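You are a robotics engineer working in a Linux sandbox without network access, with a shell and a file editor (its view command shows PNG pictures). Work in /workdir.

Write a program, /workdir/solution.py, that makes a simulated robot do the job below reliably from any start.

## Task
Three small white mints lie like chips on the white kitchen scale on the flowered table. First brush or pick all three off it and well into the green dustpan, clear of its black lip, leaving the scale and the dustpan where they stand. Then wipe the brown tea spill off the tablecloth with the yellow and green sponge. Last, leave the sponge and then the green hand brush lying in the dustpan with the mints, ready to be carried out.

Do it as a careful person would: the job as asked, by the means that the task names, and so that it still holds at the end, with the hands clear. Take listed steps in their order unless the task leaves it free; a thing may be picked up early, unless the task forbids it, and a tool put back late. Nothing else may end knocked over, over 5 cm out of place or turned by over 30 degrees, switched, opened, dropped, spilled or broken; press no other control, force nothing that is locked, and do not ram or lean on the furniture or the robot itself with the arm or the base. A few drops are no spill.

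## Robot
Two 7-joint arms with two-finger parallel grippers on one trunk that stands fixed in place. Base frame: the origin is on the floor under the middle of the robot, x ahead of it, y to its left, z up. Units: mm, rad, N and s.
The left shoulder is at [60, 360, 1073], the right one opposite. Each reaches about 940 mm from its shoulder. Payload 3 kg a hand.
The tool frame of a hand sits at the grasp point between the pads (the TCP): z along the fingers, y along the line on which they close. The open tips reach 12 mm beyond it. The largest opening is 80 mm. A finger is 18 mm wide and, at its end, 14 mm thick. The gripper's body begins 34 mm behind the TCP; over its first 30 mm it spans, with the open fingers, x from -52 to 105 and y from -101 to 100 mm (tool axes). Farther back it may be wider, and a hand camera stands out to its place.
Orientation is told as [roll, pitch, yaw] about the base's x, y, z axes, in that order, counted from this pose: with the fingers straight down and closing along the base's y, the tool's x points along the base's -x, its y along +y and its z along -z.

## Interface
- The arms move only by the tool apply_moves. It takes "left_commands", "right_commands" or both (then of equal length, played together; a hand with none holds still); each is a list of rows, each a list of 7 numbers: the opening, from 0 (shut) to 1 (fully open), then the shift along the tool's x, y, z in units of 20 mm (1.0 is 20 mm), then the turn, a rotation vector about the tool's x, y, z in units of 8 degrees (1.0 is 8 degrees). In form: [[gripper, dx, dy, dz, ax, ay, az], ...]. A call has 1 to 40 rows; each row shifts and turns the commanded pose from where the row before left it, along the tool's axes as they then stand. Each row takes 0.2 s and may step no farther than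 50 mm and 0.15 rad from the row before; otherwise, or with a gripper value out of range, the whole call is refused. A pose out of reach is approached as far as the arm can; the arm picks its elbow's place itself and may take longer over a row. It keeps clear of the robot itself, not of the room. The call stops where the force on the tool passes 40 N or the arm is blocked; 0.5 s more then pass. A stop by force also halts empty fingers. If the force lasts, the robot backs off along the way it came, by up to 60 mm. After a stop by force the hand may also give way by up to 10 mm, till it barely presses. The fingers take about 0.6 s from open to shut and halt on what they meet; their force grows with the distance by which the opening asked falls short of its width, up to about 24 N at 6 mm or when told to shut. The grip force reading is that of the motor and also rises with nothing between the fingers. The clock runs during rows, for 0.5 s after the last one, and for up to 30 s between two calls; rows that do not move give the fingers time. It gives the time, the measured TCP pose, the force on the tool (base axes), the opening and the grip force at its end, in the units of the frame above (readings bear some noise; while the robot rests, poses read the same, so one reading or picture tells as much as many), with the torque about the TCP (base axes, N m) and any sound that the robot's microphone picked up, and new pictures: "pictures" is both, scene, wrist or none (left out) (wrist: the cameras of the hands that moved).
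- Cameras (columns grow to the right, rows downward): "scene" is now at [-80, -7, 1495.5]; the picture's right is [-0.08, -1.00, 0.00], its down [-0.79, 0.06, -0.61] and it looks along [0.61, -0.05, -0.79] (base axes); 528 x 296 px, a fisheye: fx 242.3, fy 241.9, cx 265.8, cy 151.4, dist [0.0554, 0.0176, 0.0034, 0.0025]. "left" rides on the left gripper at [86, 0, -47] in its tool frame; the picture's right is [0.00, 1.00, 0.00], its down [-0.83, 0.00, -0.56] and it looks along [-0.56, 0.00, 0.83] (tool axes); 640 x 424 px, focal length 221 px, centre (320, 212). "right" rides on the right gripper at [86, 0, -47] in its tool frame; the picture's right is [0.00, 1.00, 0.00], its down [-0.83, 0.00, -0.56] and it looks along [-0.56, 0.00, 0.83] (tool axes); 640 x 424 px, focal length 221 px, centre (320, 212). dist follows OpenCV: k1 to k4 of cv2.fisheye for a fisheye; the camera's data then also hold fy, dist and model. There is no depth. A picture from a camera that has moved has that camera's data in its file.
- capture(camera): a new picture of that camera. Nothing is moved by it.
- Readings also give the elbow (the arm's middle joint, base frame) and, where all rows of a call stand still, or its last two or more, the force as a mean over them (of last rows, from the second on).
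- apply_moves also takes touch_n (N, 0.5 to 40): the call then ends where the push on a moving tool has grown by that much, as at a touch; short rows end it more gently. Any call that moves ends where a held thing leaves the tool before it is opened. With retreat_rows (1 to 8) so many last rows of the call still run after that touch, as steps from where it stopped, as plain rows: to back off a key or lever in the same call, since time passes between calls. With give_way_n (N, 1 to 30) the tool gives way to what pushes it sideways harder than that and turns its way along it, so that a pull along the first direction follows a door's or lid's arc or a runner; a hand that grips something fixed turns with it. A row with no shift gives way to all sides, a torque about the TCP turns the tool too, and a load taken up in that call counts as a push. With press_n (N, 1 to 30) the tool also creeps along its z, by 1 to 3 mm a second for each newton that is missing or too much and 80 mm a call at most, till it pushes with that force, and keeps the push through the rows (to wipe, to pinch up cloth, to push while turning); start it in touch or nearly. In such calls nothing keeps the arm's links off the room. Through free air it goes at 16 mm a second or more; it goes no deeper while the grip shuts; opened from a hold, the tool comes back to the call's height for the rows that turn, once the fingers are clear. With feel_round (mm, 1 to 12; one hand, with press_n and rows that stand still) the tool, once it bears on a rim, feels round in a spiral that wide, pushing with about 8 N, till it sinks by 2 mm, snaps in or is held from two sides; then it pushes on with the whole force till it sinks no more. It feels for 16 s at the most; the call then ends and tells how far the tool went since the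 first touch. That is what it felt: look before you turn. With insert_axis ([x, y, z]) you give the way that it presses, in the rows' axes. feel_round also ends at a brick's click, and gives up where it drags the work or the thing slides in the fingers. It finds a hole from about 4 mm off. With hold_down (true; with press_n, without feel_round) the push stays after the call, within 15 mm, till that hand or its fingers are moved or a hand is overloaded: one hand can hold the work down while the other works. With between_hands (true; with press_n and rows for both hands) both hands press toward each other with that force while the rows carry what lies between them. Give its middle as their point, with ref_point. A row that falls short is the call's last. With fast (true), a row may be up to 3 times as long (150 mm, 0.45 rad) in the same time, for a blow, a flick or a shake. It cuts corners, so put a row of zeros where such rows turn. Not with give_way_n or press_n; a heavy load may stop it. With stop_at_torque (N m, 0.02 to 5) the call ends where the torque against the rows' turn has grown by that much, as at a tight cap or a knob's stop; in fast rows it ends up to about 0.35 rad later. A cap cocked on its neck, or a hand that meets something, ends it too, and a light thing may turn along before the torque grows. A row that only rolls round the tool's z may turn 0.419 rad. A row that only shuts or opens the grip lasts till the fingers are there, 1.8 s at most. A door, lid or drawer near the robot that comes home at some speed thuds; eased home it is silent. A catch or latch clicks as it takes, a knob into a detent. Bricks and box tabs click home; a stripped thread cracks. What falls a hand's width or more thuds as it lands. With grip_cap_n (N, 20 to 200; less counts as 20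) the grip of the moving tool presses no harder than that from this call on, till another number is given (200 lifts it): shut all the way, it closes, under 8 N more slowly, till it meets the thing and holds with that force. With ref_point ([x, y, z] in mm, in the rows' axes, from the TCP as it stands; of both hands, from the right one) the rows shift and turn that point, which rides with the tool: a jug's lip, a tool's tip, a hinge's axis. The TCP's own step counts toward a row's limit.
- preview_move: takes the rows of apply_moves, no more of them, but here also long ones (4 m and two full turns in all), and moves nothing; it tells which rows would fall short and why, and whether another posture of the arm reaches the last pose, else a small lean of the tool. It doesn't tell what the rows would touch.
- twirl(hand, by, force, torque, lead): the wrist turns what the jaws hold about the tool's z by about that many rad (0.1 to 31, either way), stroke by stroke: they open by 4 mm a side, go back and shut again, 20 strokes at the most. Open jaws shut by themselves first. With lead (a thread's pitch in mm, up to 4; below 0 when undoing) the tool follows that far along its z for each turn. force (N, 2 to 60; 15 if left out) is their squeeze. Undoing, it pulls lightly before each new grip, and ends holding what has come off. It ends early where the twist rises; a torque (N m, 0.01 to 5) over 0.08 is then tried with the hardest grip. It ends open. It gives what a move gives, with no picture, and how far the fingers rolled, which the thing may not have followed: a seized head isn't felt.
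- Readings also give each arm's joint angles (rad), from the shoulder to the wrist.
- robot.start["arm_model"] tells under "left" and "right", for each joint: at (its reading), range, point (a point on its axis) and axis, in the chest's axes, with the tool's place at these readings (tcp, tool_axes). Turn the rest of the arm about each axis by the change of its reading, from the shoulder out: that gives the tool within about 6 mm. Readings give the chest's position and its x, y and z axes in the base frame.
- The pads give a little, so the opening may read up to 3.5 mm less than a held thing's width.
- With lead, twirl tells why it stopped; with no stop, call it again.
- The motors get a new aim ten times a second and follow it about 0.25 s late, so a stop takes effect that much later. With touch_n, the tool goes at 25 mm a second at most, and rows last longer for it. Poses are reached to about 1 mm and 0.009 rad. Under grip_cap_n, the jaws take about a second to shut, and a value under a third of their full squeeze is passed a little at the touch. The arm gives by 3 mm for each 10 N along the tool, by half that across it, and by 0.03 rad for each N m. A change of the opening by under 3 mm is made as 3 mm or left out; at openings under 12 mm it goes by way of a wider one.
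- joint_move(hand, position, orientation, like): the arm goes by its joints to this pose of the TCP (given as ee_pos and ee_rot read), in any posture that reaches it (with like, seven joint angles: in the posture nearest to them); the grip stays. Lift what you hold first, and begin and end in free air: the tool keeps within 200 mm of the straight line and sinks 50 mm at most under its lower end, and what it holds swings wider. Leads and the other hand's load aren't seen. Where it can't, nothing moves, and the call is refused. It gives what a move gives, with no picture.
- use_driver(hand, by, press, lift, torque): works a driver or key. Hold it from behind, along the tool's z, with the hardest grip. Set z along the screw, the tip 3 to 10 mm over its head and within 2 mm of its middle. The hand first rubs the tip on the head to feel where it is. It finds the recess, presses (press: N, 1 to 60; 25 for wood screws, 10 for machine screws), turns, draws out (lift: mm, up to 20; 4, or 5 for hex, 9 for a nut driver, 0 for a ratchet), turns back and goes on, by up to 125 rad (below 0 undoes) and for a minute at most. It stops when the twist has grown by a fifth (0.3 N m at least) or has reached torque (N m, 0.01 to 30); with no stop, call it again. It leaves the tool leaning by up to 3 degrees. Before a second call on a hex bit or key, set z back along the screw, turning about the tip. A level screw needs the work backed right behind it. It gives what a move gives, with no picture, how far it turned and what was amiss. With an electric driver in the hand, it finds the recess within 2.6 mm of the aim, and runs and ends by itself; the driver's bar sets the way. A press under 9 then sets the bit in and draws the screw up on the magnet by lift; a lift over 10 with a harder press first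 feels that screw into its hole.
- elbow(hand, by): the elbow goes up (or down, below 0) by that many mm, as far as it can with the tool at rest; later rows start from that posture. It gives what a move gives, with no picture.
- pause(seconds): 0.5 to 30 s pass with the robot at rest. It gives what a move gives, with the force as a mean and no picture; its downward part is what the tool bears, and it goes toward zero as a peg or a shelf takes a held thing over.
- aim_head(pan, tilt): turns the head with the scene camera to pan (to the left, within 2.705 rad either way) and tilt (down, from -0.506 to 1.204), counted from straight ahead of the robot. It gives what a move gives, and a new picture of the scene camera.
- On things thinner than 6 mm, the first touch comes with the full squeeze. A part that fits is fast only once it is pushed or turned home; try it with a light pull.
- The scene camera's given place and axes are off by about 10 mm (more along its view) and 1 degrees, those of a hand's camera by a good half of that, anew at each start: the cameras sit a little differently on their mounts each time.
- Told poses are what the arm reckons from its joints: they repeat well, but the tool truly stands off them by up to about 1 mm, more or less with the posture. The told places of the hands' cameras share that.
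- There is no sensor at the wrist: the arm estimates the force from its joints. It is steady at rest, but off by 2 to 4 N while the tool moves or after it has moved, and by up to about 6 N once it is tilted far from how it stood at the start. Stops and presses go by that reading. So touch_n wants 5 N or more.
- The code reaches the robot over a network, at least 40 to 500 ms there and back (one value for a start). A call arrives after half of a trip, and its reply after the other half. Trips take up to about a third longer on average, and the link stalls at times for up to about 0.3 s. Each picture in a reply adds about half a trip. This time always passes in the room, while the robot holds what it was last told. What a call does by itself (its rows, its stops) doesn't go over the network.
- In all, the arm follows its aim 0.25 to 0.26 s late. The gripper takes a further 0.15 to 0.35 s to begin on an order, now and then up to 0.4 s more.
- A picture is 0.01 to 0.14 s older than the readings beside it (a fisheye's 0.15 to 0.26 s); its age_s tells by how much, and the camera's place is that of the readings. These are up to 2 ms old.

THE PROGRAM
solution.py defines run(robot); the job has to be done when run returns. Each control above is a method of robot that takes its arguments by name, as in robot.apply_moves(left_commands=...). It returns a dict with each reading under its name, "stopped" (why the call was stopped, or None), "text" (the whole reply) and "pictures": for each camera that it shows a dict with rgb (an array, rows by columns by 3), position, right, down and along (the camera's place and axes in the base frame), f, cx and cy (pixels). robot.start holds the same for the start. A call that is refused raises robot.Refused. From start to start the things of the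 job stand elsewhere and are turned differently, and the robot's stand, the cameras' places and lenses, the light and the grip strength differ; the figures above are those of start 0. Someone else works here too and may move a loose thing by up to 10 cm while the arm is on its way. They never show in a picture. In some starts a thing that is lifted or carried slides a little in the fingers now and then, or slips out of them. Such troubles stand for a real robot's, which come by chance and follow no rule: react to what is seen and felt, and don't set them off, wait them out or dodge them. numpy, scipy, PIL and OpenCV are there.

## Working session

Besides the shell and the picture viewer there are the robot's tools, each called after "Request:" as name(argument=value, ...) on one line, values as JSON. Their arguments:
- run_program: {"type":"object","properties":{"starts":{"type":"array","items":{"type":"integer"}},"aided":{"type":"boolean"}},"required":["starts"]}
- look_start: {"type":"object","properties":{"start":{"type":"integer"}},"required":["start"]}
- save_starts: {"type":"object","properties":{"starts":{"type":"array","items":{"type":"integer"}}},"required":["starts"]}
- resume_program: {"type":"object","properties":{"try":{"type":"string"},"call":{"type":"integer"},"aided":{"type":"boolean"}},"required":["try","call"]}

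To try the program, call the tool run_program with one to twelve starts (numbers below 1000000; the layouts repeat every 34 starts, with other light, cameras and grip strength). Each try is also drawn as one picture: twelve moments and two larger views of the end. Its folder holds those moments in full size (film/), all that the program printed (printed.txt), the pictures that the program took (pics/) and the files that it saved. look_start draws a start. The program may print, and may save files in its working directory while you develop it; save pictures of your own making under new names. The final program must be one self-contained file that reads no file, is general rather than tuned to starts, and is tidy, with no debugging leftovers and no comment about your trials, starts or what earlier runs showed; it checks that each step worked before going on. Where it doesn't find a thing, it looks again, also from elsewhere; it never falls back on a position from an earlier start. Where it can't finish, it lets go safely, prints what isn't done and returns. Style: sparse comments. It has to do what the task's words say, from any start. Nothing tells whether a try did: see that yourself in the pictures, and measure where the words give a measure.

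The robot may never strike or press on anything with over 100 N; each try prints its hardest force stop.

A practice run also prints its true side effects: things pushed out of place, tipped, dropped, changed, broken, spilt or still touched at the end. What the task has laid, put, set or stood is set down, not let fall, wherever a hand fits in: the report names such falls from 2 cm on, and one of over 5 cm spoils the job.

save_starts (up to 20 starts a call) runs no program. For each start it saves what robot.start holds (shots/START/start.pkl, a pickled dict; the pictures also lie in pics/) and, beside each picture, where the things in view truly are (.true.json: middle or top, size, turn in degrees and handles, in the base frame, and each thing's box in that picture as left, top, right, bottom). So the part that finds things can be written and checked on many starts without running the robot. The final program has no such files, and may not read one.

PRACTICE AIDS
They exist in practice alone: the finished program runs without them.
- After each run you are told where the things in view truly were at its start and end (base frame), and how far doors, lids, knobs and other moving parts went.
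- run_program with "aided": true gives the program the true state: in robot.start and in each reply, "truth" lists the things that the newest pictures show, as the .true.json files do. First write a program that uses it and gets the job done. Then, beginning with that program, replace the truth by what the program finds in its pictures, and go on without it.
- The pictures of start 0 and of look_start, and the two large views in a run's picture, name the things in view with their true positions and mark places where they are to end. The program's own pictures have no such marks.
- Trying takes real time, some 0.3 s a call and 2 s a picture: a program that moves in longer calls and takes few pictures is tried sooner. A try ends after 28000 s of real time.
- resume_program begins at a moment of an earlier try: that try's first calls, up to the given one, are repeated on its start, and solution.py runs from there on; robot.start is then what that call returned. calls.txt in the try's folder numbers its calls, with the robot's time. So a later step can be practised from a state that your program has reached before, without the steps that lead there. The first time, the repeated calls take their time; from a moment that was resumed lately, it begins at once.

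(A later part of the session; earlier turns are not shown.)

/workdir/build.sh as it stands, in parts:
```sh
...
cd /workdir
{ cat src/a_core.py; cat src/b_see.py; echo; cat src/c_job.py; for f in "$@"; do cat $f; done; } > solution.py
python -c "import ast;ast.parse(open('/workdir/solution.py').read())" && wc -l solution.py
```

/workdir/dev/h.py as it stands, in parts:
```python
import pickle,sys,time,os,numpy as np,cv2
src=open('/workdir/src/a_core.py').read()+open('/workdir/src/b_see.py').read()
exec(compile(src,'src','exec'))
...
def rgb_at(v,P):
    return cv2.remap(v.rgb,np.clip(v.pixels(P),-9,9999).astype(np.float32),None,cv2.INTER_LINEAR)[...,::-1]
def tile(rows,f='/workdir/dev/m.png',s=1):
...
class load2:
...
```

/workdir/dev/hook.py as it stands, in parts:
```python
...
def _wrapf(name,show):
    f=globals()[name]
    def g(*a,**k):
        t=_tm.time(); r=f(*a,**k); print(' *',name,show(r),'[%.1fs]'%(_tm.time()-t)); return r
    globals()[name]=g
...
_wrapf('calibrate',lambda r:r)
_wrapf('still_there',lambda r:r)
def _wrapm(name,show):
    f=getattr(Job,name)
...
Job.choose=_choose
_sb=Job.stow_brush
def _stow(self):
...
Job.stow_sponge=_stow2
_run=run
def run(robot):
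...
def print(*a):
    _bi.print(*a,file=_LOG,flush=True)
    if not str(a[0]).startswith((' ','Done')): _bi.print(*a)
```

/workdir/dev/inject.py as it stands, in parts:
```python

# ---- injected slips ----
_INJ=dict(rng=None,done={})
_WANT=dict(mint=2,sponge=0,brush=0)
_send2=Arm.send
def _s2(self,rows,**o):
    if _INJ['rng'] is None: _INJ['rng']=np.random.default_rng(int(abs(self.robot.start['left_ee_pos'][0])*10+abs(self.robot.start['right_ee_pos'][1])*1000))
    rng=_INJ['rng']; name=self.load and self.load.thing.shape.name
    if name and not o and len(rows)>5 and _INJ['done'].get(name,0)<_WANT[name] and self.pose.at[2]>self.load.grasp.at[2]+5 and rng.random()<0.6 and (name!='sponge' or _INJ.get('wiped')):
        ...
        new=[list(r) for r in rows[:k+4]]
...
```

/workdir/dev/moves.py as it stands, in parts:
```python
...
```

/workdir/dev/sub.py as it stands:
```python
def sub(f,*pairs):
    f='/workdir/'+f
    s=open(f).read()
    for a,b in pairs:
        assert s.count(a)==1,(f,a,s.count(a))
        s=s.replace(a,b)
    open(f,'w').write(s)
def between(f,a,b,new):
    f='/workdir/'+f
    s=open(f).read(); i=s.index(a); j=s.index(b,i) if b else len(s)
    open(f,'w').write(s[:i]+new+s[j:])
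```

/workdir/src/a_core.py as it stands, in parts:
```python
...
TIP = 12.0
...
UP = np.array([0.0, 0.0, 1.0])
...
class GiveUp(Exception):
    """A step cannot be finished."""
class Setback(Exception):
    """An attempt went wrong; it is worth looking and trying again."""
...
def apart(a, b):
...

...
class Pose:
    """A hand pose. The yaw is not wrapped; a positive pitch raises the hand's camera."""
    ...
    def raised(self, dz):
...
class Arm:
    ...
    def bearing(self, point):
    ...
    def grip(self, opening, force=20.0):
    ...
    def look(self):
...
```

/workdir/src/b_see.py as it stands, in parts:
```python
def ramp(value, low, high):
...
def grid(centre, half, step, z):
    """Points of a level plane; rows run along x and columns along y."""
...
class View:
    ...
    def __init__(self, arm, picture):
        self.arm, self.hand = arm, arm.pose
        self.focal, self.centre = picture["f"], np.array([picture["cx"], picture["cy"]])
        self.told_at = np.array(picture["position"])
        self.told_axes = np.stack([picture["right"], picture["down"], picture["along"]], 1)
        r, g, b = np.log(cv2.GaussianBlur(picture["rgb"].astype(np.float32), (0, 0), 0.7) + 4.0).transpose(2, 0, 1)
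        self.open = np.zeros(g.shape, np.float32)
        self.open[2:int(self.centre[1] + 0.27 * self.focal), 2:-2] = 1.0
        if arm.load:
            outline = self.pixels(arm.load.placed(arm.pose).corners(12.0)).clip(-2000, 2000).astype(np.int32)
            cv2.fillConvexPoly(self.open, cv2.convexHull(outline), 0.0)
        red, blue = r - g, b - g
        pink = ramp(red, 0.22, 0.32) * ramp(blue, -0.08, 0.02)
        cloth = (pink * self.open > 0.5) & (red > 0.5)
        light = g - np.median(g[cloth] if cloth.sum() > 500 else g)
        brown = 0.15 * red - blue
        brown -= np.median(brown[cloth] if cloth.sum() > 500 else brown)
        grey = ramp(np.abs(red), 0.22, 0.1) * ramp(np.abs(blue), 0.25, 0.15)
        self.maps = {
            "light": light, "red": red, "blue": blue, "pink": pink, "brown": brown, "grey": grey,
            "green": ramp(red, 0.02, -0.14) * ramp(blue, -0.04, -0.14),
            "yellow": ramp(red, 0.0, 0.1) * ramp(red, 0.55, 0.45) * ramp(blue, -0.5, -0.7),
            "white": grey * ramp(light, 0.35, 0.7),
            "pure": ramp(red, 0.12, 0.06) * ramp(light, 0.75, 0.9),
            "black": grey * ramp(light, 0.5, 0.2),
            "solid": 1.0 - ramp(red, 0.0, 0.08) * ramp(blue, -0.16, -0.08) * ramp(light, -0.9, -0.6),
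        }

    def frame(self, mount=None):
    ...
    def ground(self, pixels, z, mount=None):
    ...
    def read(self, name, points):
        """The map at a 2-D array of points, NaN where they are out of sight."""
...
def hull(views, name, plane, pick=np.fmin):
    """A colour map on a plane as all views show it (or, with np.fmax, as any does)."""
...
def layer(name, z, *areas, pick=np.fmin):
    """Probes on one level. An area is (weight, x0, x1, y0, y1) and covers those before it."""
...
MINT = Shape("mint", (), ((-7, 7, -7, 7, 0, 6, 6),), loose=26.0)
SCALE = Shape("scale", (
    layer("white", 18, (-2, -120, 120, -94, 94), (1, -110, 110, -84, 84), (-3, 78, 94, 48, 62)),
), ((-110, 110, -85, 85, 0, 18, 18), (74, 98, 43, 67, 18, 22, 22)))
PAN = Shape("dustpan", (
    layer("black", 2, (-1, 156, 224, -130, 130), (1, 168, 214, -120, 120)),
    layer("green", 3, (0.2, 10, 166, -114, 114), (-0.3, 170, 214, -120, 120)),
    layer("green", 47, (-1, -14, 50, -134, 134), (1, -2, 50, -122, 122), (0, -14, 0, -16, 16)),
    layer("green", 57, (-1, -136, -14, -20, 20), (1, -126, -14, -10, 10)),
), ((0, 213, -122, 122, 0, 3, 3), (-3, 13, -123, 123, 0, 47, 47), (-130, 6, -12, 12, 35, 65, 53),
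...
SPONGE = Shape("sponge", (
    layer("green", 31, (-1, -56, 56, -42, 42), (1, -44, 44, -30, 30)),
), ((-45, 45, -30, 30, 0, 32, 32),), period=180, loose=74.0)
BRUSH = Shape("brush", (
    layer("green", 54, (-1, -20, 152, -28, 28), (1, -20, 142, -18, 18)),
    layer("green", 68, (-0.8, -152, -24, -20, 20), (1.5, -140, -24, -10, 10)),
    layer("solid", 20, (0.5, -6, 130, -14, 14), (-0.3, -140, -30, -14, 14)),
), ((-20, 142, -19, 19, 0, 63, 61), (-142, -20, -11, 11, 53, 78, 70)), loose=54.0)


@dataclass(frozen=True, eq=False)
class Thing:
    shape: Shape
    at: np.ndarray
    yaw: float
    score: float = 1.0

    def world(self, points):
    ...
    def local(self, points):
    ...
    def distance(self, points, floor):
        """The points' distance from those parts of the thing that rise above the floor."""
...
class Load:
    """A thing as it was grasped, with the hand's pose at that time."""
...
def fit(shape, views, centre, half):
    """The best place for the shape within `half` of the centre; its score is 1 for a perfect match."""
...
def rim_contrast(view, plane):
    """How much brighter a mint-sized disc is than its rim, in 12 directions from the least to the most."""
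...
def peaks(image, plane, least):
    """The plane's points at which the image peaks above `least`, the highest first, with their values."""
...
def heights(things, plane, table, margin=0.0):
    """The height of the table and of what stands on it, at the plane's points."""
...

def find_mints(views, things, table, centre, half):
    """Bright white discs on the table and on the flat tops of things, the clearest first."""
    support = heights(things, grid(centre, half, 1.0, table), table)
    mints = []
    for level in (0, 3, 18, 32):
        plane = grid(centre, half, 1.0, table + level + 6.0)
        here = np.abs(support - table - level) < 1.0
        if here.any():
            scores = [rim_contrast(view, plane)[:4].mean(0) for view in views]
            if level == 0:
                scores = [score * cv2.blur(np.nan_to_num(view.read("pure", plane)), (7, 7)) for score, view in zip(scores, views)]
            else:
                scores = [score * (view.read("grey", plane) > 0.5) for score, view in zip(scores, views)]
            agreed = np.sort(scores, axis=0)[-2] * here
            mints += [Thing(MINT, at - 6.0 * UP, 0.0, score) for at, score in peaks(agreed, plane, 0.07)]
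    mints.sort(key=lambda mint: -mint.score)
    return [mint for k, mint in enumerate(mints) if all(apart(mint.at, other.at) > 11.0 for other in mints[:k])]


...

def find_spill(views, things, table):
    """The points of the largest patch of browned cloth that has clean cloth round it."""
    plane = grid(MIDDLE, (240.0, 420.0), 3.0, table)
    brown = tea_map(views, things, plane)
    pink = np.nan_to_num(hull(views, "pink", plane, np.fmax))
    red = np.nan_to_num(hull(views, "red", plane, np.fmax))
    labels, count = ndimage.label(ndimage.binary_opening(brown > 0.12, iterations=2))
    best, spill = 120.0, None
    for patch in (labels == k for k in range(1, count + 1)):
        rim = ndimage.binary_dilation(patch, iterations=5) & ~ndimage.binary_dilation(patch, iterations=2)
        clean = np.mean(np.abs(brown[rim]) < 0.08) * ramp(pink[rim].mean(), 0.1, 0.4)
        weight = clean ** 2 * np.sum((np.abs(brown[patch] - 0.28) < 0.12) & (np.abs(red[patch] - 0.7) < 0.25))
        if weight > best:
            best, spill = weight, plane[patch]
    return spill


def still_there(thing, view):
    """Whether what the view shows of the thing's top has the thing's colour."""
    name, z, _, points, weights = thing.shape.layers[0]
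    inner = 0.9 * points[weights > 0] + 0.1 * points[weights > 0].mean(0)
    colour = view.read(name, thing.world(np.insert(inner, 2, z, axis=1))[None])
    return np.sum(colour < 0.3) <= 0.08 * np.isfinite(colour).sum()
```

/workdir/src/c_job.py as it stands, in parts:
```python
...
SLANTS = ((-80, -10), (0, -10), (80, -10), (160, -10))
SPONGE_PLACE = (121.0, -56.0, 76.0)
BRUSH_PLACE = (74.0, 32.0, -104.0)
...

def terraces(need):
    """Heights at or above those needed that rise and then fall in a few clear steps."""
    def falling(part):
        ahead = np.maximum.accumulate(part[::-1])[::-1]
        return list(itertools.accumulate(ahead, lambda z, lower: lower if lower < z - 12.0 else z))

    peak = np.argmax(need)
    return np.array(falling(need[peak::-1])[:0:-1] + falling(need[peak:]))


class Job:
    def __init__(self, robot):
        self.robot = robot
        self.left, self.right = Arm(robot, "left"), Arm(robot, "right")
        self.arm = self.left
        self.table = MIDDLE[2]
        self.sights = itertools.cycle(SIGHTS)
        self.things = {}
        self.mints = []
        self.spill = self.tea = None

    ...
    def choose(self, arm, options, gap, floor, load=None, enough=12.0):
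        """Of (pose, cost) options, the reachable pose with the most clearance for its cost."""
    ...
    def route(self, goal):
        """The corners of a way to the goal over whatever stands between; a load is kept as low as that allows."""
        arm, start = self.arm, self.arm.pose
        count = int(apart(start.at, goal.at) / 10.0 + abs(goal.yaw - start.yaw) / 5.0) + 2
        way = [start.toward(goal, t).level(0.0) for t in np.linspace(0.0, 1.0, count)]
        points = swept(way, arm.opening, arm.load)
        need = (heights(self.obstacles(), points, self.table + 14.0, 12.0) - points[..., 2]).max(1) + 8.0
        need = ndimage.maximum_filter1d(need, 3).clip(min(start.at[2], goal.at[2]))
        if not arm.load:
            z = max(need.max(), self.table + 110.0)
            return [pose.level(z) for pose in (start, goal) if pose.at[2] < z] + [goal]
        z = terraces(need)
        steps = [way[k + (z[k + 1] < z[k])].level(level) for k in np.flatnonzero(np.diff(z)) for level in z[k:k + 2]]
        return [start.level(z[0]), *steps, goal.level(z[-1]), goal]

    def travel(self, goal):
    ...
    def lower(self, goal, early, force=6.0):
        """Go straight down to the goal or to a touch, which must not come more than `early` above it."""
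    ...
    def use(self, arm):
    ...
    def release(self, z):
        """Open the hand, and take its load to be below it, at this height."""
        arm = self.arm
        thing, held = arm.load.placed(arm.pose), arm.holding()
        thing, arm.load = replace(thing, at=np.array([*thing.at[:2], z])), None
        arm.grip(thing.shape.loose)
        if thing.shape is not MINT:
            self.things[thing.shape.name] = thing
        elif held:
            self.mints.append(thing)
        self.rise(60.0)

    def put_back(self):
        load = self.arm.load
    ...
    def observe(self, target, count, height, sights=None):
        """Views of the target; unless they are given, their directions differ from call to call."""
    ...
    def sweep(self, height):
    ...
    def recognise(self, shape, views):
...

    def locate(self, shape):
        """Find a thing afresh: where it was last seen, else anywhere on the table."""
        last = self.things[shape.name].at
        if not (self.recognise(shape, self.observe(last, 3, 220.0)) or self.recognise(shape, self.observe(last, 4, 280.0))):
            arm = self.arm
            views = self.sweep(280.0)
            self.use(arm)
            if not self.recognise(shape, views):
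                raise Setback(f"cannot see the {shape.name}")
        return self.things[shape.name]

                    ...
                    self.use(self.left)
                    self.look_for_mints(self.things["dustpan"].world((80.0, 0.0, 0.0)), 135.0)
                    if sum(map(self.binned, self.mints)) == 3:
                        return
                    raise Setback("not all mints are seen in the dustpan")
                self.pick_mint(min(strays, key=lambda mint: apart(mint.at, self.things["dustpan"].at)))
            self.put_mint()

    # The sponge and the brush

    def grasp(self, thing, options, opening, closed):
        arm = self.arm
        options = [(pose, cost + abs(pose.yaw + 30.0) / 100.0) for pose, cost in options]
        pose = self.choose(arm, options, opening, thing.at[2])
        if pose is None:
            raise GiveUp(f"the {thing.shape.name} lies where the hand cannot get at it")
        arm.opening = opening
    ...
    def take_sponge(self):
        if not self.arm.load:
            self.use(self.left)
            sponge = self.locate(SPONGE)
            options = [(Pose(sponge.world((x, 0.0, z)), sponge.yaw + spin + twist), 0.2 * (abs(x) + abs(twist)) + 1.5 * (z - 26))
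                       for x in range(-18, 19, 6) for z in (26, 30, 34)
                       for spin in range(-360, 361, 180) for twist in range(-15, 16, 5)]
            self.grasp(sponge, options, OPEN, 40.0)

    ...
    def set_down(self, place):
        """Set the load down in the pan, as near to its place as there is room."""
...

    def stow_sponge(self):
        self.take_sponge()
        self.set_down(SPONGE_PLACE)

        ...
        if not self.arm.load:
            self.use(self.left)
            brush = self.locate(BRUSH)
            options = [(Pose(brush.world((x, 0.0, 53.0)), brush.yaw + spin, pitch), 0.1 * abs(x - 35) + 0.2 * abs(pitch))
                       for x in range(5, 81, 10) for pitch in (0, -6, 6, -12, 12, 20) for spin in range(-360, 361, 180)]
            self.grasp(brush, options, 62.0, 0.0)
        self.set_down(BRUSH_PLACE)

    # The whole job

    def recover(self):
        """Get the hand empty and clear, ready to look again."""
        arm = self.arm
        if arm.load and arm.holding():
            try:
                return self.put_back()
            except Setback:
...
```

```bash
cd /workdir && python - <<'E'
import sys; sys.path.insert(0,'dev')
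from sub import *
sub('src/b_see.py',
('''"pure": ramp(red, 0.12, 0.06) * ramp(light, 0.75, 0.9),''','''"pure": ramp(np.abs(red), 0.12, 0.06) * ramp(blue, -0.2, -0.12) * ramp(light, 0.25, 0.4),
            "straw": ramp(red, -0.06, 0.0) * ramp(blue, -0.1, -0.18) * ramp(blue, -0.6, -0.5),'''))
between('src/b_see.py','def find_mints(','def find_spill(','''def in_sight(view, things, plane):
    """Which of the plane's points no thing hides from the view."""
    ray = view.frame()[0] - plane
    ray /= ray[..., 2:]
    return np.all([heights(things, plane + z * ray, 0.0, 4.0) < plane[..., 2] + z for z in (6, 12, 25, 45, 60)], 0)


def mint_likeness(view, plane, on_cloth):
    contrast = rim_contrast(view, plane)
    if on_cloth:
        return 0.5 * contrast[2:6].mean(0) * cv2.blur(np.nan_to_num(view.read("pure", plane)), (7, 7))
    return contrast[:4].mean(0) * (view.read("grey", plane) > 0.5)


def find_mints(views, things, table, centre, half):
    """White discs that two views agree on, on the table and on the flat tops of things, the clearest first."""
    support = heights(things, grid(centre, half, 1.0, table), table, -3.0)
    mints = []
    for level in (0, 3, 18, 32):
        plane = grid(centre, half, 1.0, table + level + 6.0)
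        here = np.abs(support - table - level) < 1.0
        if here.any():
            agreed = np.sort([mint_likeness(view, plane, level == 0) for view in views], axis=0)[-2] * here
            mints += [Thing(MINT, at - 6.0 * UP, 0.0, score) for at, score in peaks(agreed, plane, 0.07)]
    mints.sort(key=lambda mint: -mint.score)
    return [mint for k, mint in enumerate(mints) if all(apart(mint.at, other.at) > 11.0 for other in mints[:k])]


def mint_gone(mint, view, things):
    """Whether the view shows the mint's place without the mint."""
    plane = grid(mint.at, 10.0, 1.0, mint.at[2] + 6.0)
    return in_sight(view, things, plane)[5:-5, 5:-5].all() and rim_contrast(view, plane)[-4, 9:12, 9:12].max() < 0.08


def tea_map(views, things, plane):
    """How brown the bare cloth is, NaN where it is hidden or out of sight."""
    bare = heights(things, plane, 0.0, 6.0) < plane[..., 2]
    maps = [np.where(bare & in_sight(view, things, plane), view.read("brown", plane), np.nan) for view in views]
    return np.ma.median(np.ma.masked_invalid(maps), axis=0).filled(np.nan)


''')
E
cat > dev/t18.py <<'E'
import sys,glob; sys.path.insert(0,'dev')
from h import *
import collections
def things(V):
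    T={t['name']:t for v in V[:8] for t in v.truth}; c=T['dustpan']['centre']
    vs=V[:8]
    return [fit(s,vs,np.array([650,0,750.]),(280,460)) for s in (SCALE,PAN,SPONGE,BRUSH)]
tp=collections.defaultdict(list); fp=[]; miss=collections.Counter()
for run in sorted(glob.glob(sys.argv[1])):
    run=run.split('/')[1]; V=load2(run); th=things(V); pan=th[1]
    idx=[i for i,d in enumerate(V.S) if abs(d['at'][2]-920)<5 and not d['load']][:45]
    k=0
    while k+2<len(idx):
        if idx[k+2]!=idx[k]+2: k+=1; continue
        vs=[V[i] for i in idx[k:k+3]]; k+=3
        ctr=np.mean([v.ground(np.array([[320,212-221*np.tan(np.radians(12)) ]]),750.)[0] for v in vs],0)
        M={tuple(t['centre']) for v in vs for t in v.truth if t['name']=='mint'}
        F=find_mints(vs,th,750.,ctr,135.)
        for f in F:
            if any(apart(f.at,m)<4 for m in M): tp[round(f.at[2]-750)].append(f.score)
            else: fp.append((run[4:],idx[k-3],pan.local(f.at).round().tolist(),round(f.score,3)))
        for m in M:
            if np.abs(np.array(m[:2])-ctr[:2]).max()<120 and not any(apart(f.at,m)<4 for f in F): miss[(run[4:],m)]+=1
for k in tp: print(k,len(tp[k]),np.percentile(tp[k],[0,10,50]).round(3))
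print(len(fp),*fp[:25],sep='\n'); print(miss)
E
python dev/t18.py 'runs/013*'
```

```text
18 61 [0.121 0.141 0.17 ]
0 25 [0.073 0.1   0.1  ]
3 11 [0.2 0.2 0.2]
13
('start13', 34, [103.0, -249.0, 0.0], 0.081)
('start13', 34, [32.0, -264.0, 0.0], 0.08)
('start13', 38, [34.0, -263.0, 0.0], 0.076)
('start13', 47, [33.0, -263.0, 0.0], 0.081)
('start13', 47, [103.0, -248.0, 0.0], 0.078)
('start13', 47, [150.0, -251.0, 0.0], 0.073)
('start13', 51, [106.0, -247.0, 0.0], 0.083)
('start13', 51, [35.0, -262.0, 0.0], 0.078)
('start5', 12, [-182.0, -14.0, 0.0], 0.07)
('start9', 20, [-158.0, -88.0, 0.0], 0.074)
('start9', 20, [-147.0, -85.0, 0.0], 0.071)
('start9', 40, [-159.0, -89.0, 0.0], 0.07)
('start9', 48, [-159.0, -88.0, 0.0], 0.071)
Counter({('start5', (417.0, -126.0, 753.0)): 4, ('start6', (557.0, -35.0, 753.0)): 1})
```

```bash
cd /workdir && python - <<'E'
import sys; sys.path.insert(0,'dev')
from sub import *
between('src/b_see.py','def mint_likeness(','def mint_gone(','''def find_mints(views, things, table, centre, half):
    """White discs that two views agree on, on the table and on the flat tops of things, the clearest first."""
    support = heights(things, grid(centre, half, 1.0, table), table)
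    mints = []
    for level, colour, least in ((0, "pure", 0.135), (3, "pure", 0.12), (18, "grey", 0.07), (32, "pure", 0.135)):
        plane = grid(centre, half, 1.0, table + level + 6.0)
        here = np.abs(support - table - level) < 1.0
        if here.any():
            scores = [rim_contrast(view, plane)[:4].mean(0) * cv2.blur(np.nan_to_num(view.read(colour, plane)), (7, 7))
                      for view in views]
            agreed = np.sort(scores, axis=0)[-2] * here
            mints += [Thing(MINT, at - 6.0 * UP, 0.0, score) for at, score in peaks(agreed, plane, least)]
    mints.sort(key=lambda mint: -mint.score)
    return [mint for k, mint in enumerate(mints) if all(apart(mint.at, other.at) > 11.0 for other in mints[:k])]


''')
E
python dev/t18.py 'runs/013*'; python dev/t18.py 'runs/00[89]*'
```

```text
18 61 [0.121 0.141 0.17 ]
0 24 [0.169 0.2   0.2  ]
3 9 [0.2 0.2 0.2]
0
Counter({('start5', (417.0, -126.0, 753.0)): 4, ('start11', (606.0, -47.0, 756.0)): 1, ('start3', (460.0, 210.0, 757.0)): 1, ('start3', (477.0, 180.0, 756.0)): 1, ('start6', (557.0, -35.0, 753.0)): 1})
18 71 [0.102 0.142 0.169]
3 52 [0.13  0.197 0.2  ]
0
Counter({('start1', (475.0, 182.0, 756.0)): 1, ('start12', (451.0, 199.0, 756.0)): 1, ('start13', (477.0, 183.0, 756.0)): 1, ('start3', (482.0, 181.0, 756.0)): 1, ('start4', (526.0, 140.0, 756.0)): 1, ('start5', (427.0, 186.0, 756.0)): 1, ('start6', (477.0, 132.0, 756.0)): 1, ('start8', (477.0, 184.0, 756.0)): 1, ('start9', (527.0, 138.0, 756.0)): 1, ('start10', (429.0, 188.0, 756.0)): 1, ('start15', (477.0, 179.0, 756.0)): 1, ('start16', (424.0, 133.0, 756.0)): 1, ('start17', (478.0, 236.0, 756.0)): 1, ('start18', (478.0, 132.0, 756.0)): 1, ('start19', (478.0, 180.0, 756.0)): 1, ('start35', (475.0, 181.0, 756.0)): 1, ('start8', (477.0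, 183.0, 756.0)): 1})
```

```bash
cd /workdir && sed -i 's/(3, "pure", 0.12)/(3, "grey", 0.11)/' src/b_see.py && python dev/t18.py 'runs/013*'; python dev/t18.py 'runs/00[89]*'; grep -E "find_mints|Setback|INJECT|look [0-9]|grip_cap" runs/013_start11/log.txt | sed -E 's/^  look ([0-9]+).*/L\1/; s/ \[[0-9.]+s\]//; s/ \* //; s/.*grip_cap.*(gap [0-9.]+).*/\1/' | tr '\n' '|' | sed 's/|find/\nfind/g' | cut -c1-200; python dev/moves.py runs/013_start11
```

```text
18 61 [0.121 0.141 0.17 ]
0 24 [0.169 0.2   0.2  ]
3 11 [0.199 0.2   0.2  ]
0
Counter({('start5', (417.0, -126.0, 753.0)): 4, ('start11', (606.0, -47.0, 756.0)): 1, ('start6', (557.0, -35.0, 753.0)): 1})
18 71 [0.102 0.142 0.169]
3 69 [0.164 0.2   0.2  ]
0
Counter()
L0|L1|L2|L3|L4|L5|L6|L7|L8|L9|L10
find_mints [([616.1, -152.7, 767.5], 0.181), ([620.8, -215.1, 767.5], 0.177), ([537.8, -102.2, 767.5], 0.143)]|L11|Setback: the mint is no longer there|L12|L13|L14
find_mints [([615.0, -152.7, 767.5], 0.169), ([561.4, -170.0, 767.5], 0.148)]|L15|L16|L17
find_mints [([616.1, -152.7, 767.5], 0.196), ([562.7, -170.1, 767.5], 0.162), ([621.2, -215.2, 767.5], 0.159)]|L18|gap 10.8|INJECT mint 1 7|Setback: the mint slipped out|gap 25.9|L19|L20|L21
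find_mints [([609.6, -125.2, 767.5], 0.135)]|L22|L23|L24
find_mints [([610.2, -126.2, 767.5], 0.172), ([563.1, -169.8, 767.5], 0.169), ([621.1, -214.9, 767.5], 0.164)]|L25|gap 10.5|INJECT mint 2 6|Setback: the mint slipped out|gap 25.9|L26|L27|L28
find_mints [([562.6, -169.1, 767.5], 0.13)]|L29|L30|L31
find_mints [([621.1, -215.0, 767.5], 0.167), ([563.1, -170.1, 767.5], 0.161), ([606.7, -43.8, 749.5], 0.138)]|L32|gap 4.6|gap 25.4|L33|gap 10.8|gap 25.7|L34|gap 10.5|gap 26.2|L35|L36|L37
find_mints [([510.5, 262.5, 752.5], 0.2), ([520.5, 217.5, 752.5], 0.2), ([521.5, 285.5, 752.5], 0.2)]|L38|L39|L40|L41|gap 42.4|L42|L43|gap 74.5|L44|L45|L46|L47|L48|L49|L50|L51|gap 35.9|gap 54.0|L52|L5
013_start11
    (11, 'mint', [[562, -171, 771]], 'hand', [538, -102, 821])
    (19, 'mint', [[610, -127, 771]], 'hand', [656, -63, 919])
    (26, 'mint', [[606, -47, 756]], 'hand', [606, -14, 920])
    (34, 'mint', [[510, 262, 757]], 'hand', [621, -215, 821])
    (35, 'mint', [[521, 286, 757], [520, 216, 756]], 'hand', [613, 316, 919])
    (42, 'sponge', [[740, -1, 862]], 'hand', [741, -1, 874])
    (43, 'sponge', [[737, 101, 863]], 'hand', [738, 104, 875])
    (44, 'sponge', [[658, 321, 770]], 'hand', [687, 330, 920])
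    (52, 'hand b', [[570, 273, 792]], 'hand', [640, 299, 929])
```

```bash
cd /workdir && cat > dev/t15.py <<'E'
import sys,glob; sys.path.insert(0,'dev')
from h import *
rows=[]
for run in ['013_start3','013_start4','013_start11']:
    V=load2(run); T={t['name']:t for v in V[-4:] for t in v.truth}
    pan=Thing(PAN,np.array([T['dustpan']['centre'][0],T['dustpan']['centre'][1]-42,750.]),90.)
    P=pan.world(grid((100,0),(130,150),1.5,15.)); 
    for vs in (V[-12:-8],V[-4:]):
        rows.append([rgb_at(v,P) for v in vs]+[np.nan_to_num(np.dstack([P[...,0]*0,hull(vs,'yellow',P,np.fmax),hull(vs,'straw',P,np.fmax)])),np.nan_to_num(hull(vs,'green',P+(0,0,56)))])
tile(rows)
E
python dev/t15.py
```

```text
(no output)
```

View /workdir/dev/m.png

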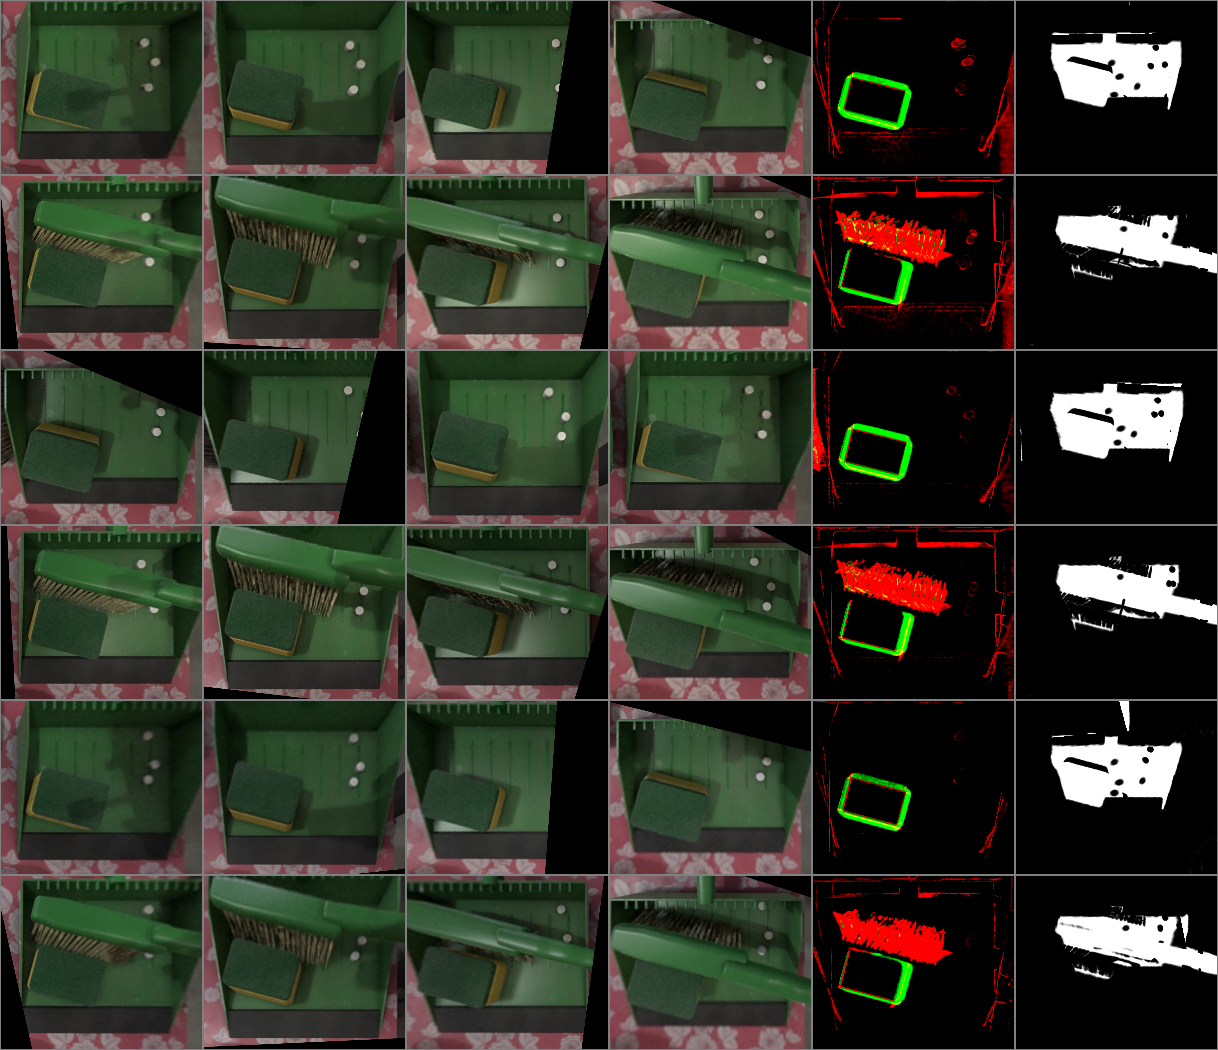

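```bash
cd /workdir && python - <<'E'
import sys; sys.path.insert(0,'dev')
from sub import *
sub('src/b_see.py',
('''), ((-20, 142, -19, 19, 0, 63, 61), (-142, -20, -11, 11, 53, 78, 70)), loose=54.0)
''','''), ((-20, 142, -19, 19, 0, 63, 61), (-142, -20, -11, 11, 53, 78, 70)), loose=54.0)

# Green on green, the sponge and the brush are known by what slanted views show of their sides.
SPONGE_SIDES = replace(SPONGE, layers=(
    layer("yellow", 13, (-0.3, -70, 70, -55, 55), (0, -55, 55, -40, 40), (1, -48, 48, -33, 33), (0, -42, 42, -27, 27),
          pick=np.fmax),))
BRISTLES = replace(BRUSH, layers=(
    layer("straw", 15, (-0.3, -40, 162, -50, 50), (0, -24, 146, -34, 34), (1, -4, 126, -14, 14), pick=np.fmax),
    layer("green", 68, (0.3, -140, -24, -10, 10))))
'''),
('''(0, "pure", 0.135)''','''(0, "pure", 0.125)'''),('''(32, "pure", 0.135)''','''(32, "pure", 0.125)'''))
between('src/b_see.py','def still_there(',None,'''def still_there(thing, view):
    """Whether the view shows something other than cloth where the thing's top should be."""
    x0, x1, y0, y1, _, z, _ = thing.shape.boxes[0]
    top = grid(((x0 + x1) / 2, 0.0), (0.42 * (x1 - x0), 0.38 * (y1 - y0)), 2.0, 0.9 * z)
    solid = view.read("solid", thing.world(top))
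    return np.sum(solid < 0.3) <= 0.06 * np.isfinite(solid).sum()
''')
between('src/c_job.py','    def locate(self','    # The sponge and the brush','''    def locate(self, shape, sides):
        """Find a thing afresh: where it was last seen, else anywhere on the table."""
        last, arm = self.things[shape.name].at, self.arm
        if not (self.recognise(shape, self.observe(last, 3, 220.0))
                or self.recognise(sides, self.observe(last, 4, 190.0, SLANTS))
                or self.recognise(shape, self.sweep(280.0))):
            raise Setback(f"cannot see the {shape.name}")
        self.use(arm)
        return self.things[shape.name]

    def look_for_mints(self, centre, half=135.0):
        seen = find_mints(self.observe(centre, 3, 170.0), self.things.values(), self.table, centre, half)
        seen = [mint for mint in seen if sum(apart(mint.at, miss) < 5.0 for miss in self.misses) < 3]
        elsewhere = [mint for mint in self.mints if np.abs(mint.at - centre)[:2].max() > half - 5.0]
        self.mints = (elsewhere + [mint for mint in seen if all(apart(mint.at, m.at) > 11.0 for m in elsewhere)])[:3]

    # The mints

    def in_pan(self, x, y, yaw=0.0):
        """A place and yaw on the pan's floor: x from its back wall, y from its middle toward the robot's side."""
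        pan = self.things["dustpan"]
        side = np.sign(pan.local(np.zeros(3))[1])
        return pan.world((x, side * y, 3.0)), pan.yaw + side * yaw

    def spare(self, at):
        """The point's distance from where the sponge and the brush's head will lie."""
        head = replace(BRUSH, boxes=BRUSH.boxes[:1])
        return min(Thing(shape, *self.in_pan(*place)).distance(at[None], 0.0)[0]
                   for shape, place in ((SPONGE, SPONGE_PLACE), (head, BRUSH_PLACE)))

    def binned(self, mint):
        x, y, z = self.things["dustpan"].local(mint.at)
        return 0.0 < x < 125.0 and abs(y) < 120.0 and z < 10.0 and self.spare(mint.at) > 6.0

    def mint_place(self, arm):
        """A pose that sets a mint into the pan's near back corner."""
        places = []
        for x, y in itertools.product(range(26, 101, 6), range(44, 105, 6)):
            at = self.in_pan(x, y)[0]
            spare = self.spare(at)
            if spare > 12.0 and all(apart(at, mint.at) > 19.0 for mint in self.mints):
                places.append((at + 3.5 * UP, 0.03 * x + 0.3 * max(32.0 - spare, 0.0)))
        return self.choose(arm, pinches(arm, places, STANCES[:3]), 26.0, self.table + 3.0, enough=6.0) if places else None

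    def pick_mint(self, mint):
        self.mints.remove(mint)
        self.last_mint = mint.at
        for arm, opening in itertools.product((self.right, self.left), (36.0, 26.0)):
            grasp = self.choose(arm, pinches(arm, [(mint.at + 3.3 * UP, 0.0)], STANCES), opening, mint.at[2])
            if grasp and self.mint_place(arm):
                break
        else:
            raise GiveUp("a mint lies where the hands cannot get at it")
        self.use(arm)
        arm.opening = opening
        self.misses.append(mint.at)
        self.travel(grasp.raised(38.0))
        if mint_gone(mint, arm.look(), self.things.values()):
            raise Setback("the mint is no longer there")
        self.lower(grasp.raised(-4.0), 4.5)
        arm.grip(0.0)
        if not 2.5 < arm.gap < 14.0:
            arm.grip(opening)
            raise Setback("the fingers missed the mint")
        self.misses.pop()
        arm.load = Load(mint, arm.pose)

    def put_mint(self):
        goal = self.mint_place(self.arm)
        self.travel(goal.raised(14.0))
        self.lower(goal, 6.0)
        self.release(self.table + 3.0)

    def search_mints(self):
        """Look in the likely places, then all over the work area, until three mints are known."""
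        scale, pan = self.things["scale"].at, self.in_pan(100.0, 0.0)[0]
        last = scale if self.last_mint is None else self.last_mint
        likely = [last, scale, pan] if apart(last, scale) > 60.0 else [scale, pan]
        area = [(scale + pan) / 2 + (x, y, 0.0) for x in (-60.0, 130.0) for y in (-300.0, -100.0, 100.0, 300.0)]
        for centre in likely + sorted(area, key=lambda centre: apart(centre, last)):
            if len(self.mints) == 3:
                return
            self.use(self.left if centre[1] > 60.0 else self.right)
            self.look_for_mints(centre)
        if len(self.mints) < 3:
            raise Setback("cannot find all three mints")

    def clear_mints(self):
        for _ in range(8):
            self.search_mints()
            strays = [mint for mint in self.mints if not self.binned(mint)]
            if strays:
                self.pick_mint(min(strays, key=lambda mint: apart(mint.at, self.things["dustpan"].at)))
                self.put_mint()
            else:
                self.use(self.left)
                self.look_for_mints(self.in_pan(80.0, 0.0)[0])
                if sum(map(self.binned, self.mints)) == 3:
                    return
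        raise Setback("not all mints are seen in the dustpan")

''')
sub('src/c_job.py',
('''SPONGE_PLACE = (''','''# Ways to pinch a mint: the hand's pitch, and the mint's place along the fingertips' edge.
STANCES = ((0, 0), (8, 0), (-8, 0), (0, 4), (0, -4), (16, -4), (26, -5))
SPONGE_PLACE = ('''),
('''def terraces(need):''','''def pinches(arm, places, stances):
    """(pose, cost) options that stand the fingertips on one of the (point, cost) places."""
    easy, options = arm.bearing(places[0][0]) - 45.0 * arm.side, []
    for swing, (pitch, along) in itertools.product(range(-160, 161, 8), stances):
        tips = Pose(np.zeros(3), easy + swing, pitch).world(np.array([(x, 0.0, TIP) for x in (along, -9.0, 9.0)]))
        offset, extra = np.r_[tips[0, :2], tips[:, 2].min()], 0.004 * abs(swing) + 0.3 * abs(pitch) + 0.8 * abs(along)
        options += [(Pose(at - offset, easy + swing, pitch), cost + extra) for at, cost in places]
    return options


def terraces(need):'''),
('''        self.mints = []
''','''        self.mints, self.misses, self.last_mint = [], [], None
'''),
('''        elif held:
            self.mints.append(thing)
''','''        elif held:
            self.mints.append(thing)
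        else:
            self.last_mint = thing.at
'''),
("points[..., 2]).max(1) + 8.0","points[..., 2]).max(1) + 6.0"),
("self.table + 14.0, 12.0)","self.table + 16.0, 12.0)"),
("z = max(need.max(), self.table + 110.0)","z = max(need.max(), self.table + 110.0)"),
("self.locate(SPONGE)","self.locate(SPONGE, SPONGE_SIDES)"),
)
between('src/c_job.py','    def stow_sponge(','    # The whole job','''    def over_pan(self, thing, margin=0.0):
        """Whether the middle of the thing's base is well within the pan's walls and lip, or nearly so."""
        x, y, _ = self.things["dustpan"].local(thing.world((np.mean(thing.shape.boxes[0][:2]), 0.0, 0.0)))
        return 25.0 - margin < x < 145.0 + margin and abs(y) < 90.0 + margin

    def seen_in_pan(self, sides):
        middle = self.in_pan(100.0, 0.0)[0]
        found = fit(sides, self.observe(middle, 4, 180.0, SLANTS), middle, 140.0)
        if found.score > 0.5:
            self.things[sides.name] = found
        return found.score > 0.5 and self.over_pan(found)

    def stow_sponge(self):
        self.take_sponge()
        self.set_down(SPONGE_PLACE)
        if not self.seen_in_pan(SPONGE_SIDES):
            raise Setback("the sponge is not seen in the dustpan")

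    def take_brush(self):
        self.use(self.left)
        brush = self.locate(BRUSH, BRUSH)
        options = [(Pose(brush.world((x, 0.0, 53.0)), brush.yaw + spin, pitch), 0.1 * abs(x - 35) + 0.2 * abs(pitch))
                   for x in range(5, 81, 10) for pitch in (0, -6, 6, -12, 12, 20) for spin in range(-360, 361, 180)]
        self.grasp(brush, options, 62.0, 0.0)

    def stow_brush(self):
        if self.over_pan(self.things["brush"], 40.0) and self.seen_in_pan(BRISTLES):
            return
        self.take_brush()
        self.set_down(BRUSH_PLACE)
        if not self.seen_in_pan(BRISTLES):
            raise Setback("the brush is not seen in the dustpan")

''')
between('dev/hook.py','_sb=Job.stow_brush','_run=run','')
sub('dev/hook.py',("_wrapf('still_there',lambda r:r)","_wrapf('still_there',lambda r:r)\n_wrapf('mint_gone',lambda r:r)"))
E
cat > dev/t19.py <<'E'
import sys,glob; sys.path.insert(0,'dev')
from h import *
for run in ['013_start3','013_start4','013_start11']:
    V=load2(run); T={t['name']:t for v in V[-4:] for t in v.truth}
    pan=Thing(PAN,np.array([T['dustpan']['centre'][0],T['dustpan']['centre'][1]-42,750.]),90.); m=pan.world((100,0,3))
    print(T['sponge']['centre'],T['hand brush']['centre'],T['hand brush']['yaw'])
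    for vs in (V[-12:-8],V[-4:]):
        print('  ',[(s.name,f.at.round(1).tolist(),round(f.yaw),round(float(f.score),2)) for s in (SPONGE_SIDES,BRISTLES) for f in [fit(s,vs,m,140.)]])
E
python dev/t19.py; sed -i 's/_WANT=dict(mint=2,sponge=0,brush=0)/_WANT=dict(mint=1,sponge=1,brush=1)/' dev/inject.py; ./build.sh dev/hook.py dev/inject.py
```

```text
[608.0, 270.0, 770.0] [518.0, 223.0, 792.0] -14.0
   [('sponge', [608.3, 269.4, 753.0], 166, 0.91), ('brush', [673.7, 202.2, 753.0], -20, 0.44)]
   [('sponge', [609.7, 272.1, 753.0], 166, 0.58), ('brush', [524.5, 226.5, 753.0], -11, 0.9)]
[657.0, 222.0, 770.0] [567.0, 174.0, 792.0] -14.0
   [('sponge', [656.8, 221.7, 753.0], 166, 0.91), ('brush', [758.1, 235.3, 753.0], -85, 0.72)]
   [('sponge', [658.1, 224.2, 753.0], 167, 0.55), ('brush', [571.0, 176.8, 753.0], -12, 0.93)]
[658.0, 321.0, 770.0] [570.0, 273.0, 792.0] -14.0
   [('sponge', [658.6, 321.7, 753.0], 165, 0.72), ('brush', [754.3, 178.1, 753.0], -52, 0.51)]
   [('sponge', [657.9, 322.4, 753.0], 166, 0.45), ('brush', [574.0, 276.9, 753.0], -12, 0.96)]
1106 solution.py
```

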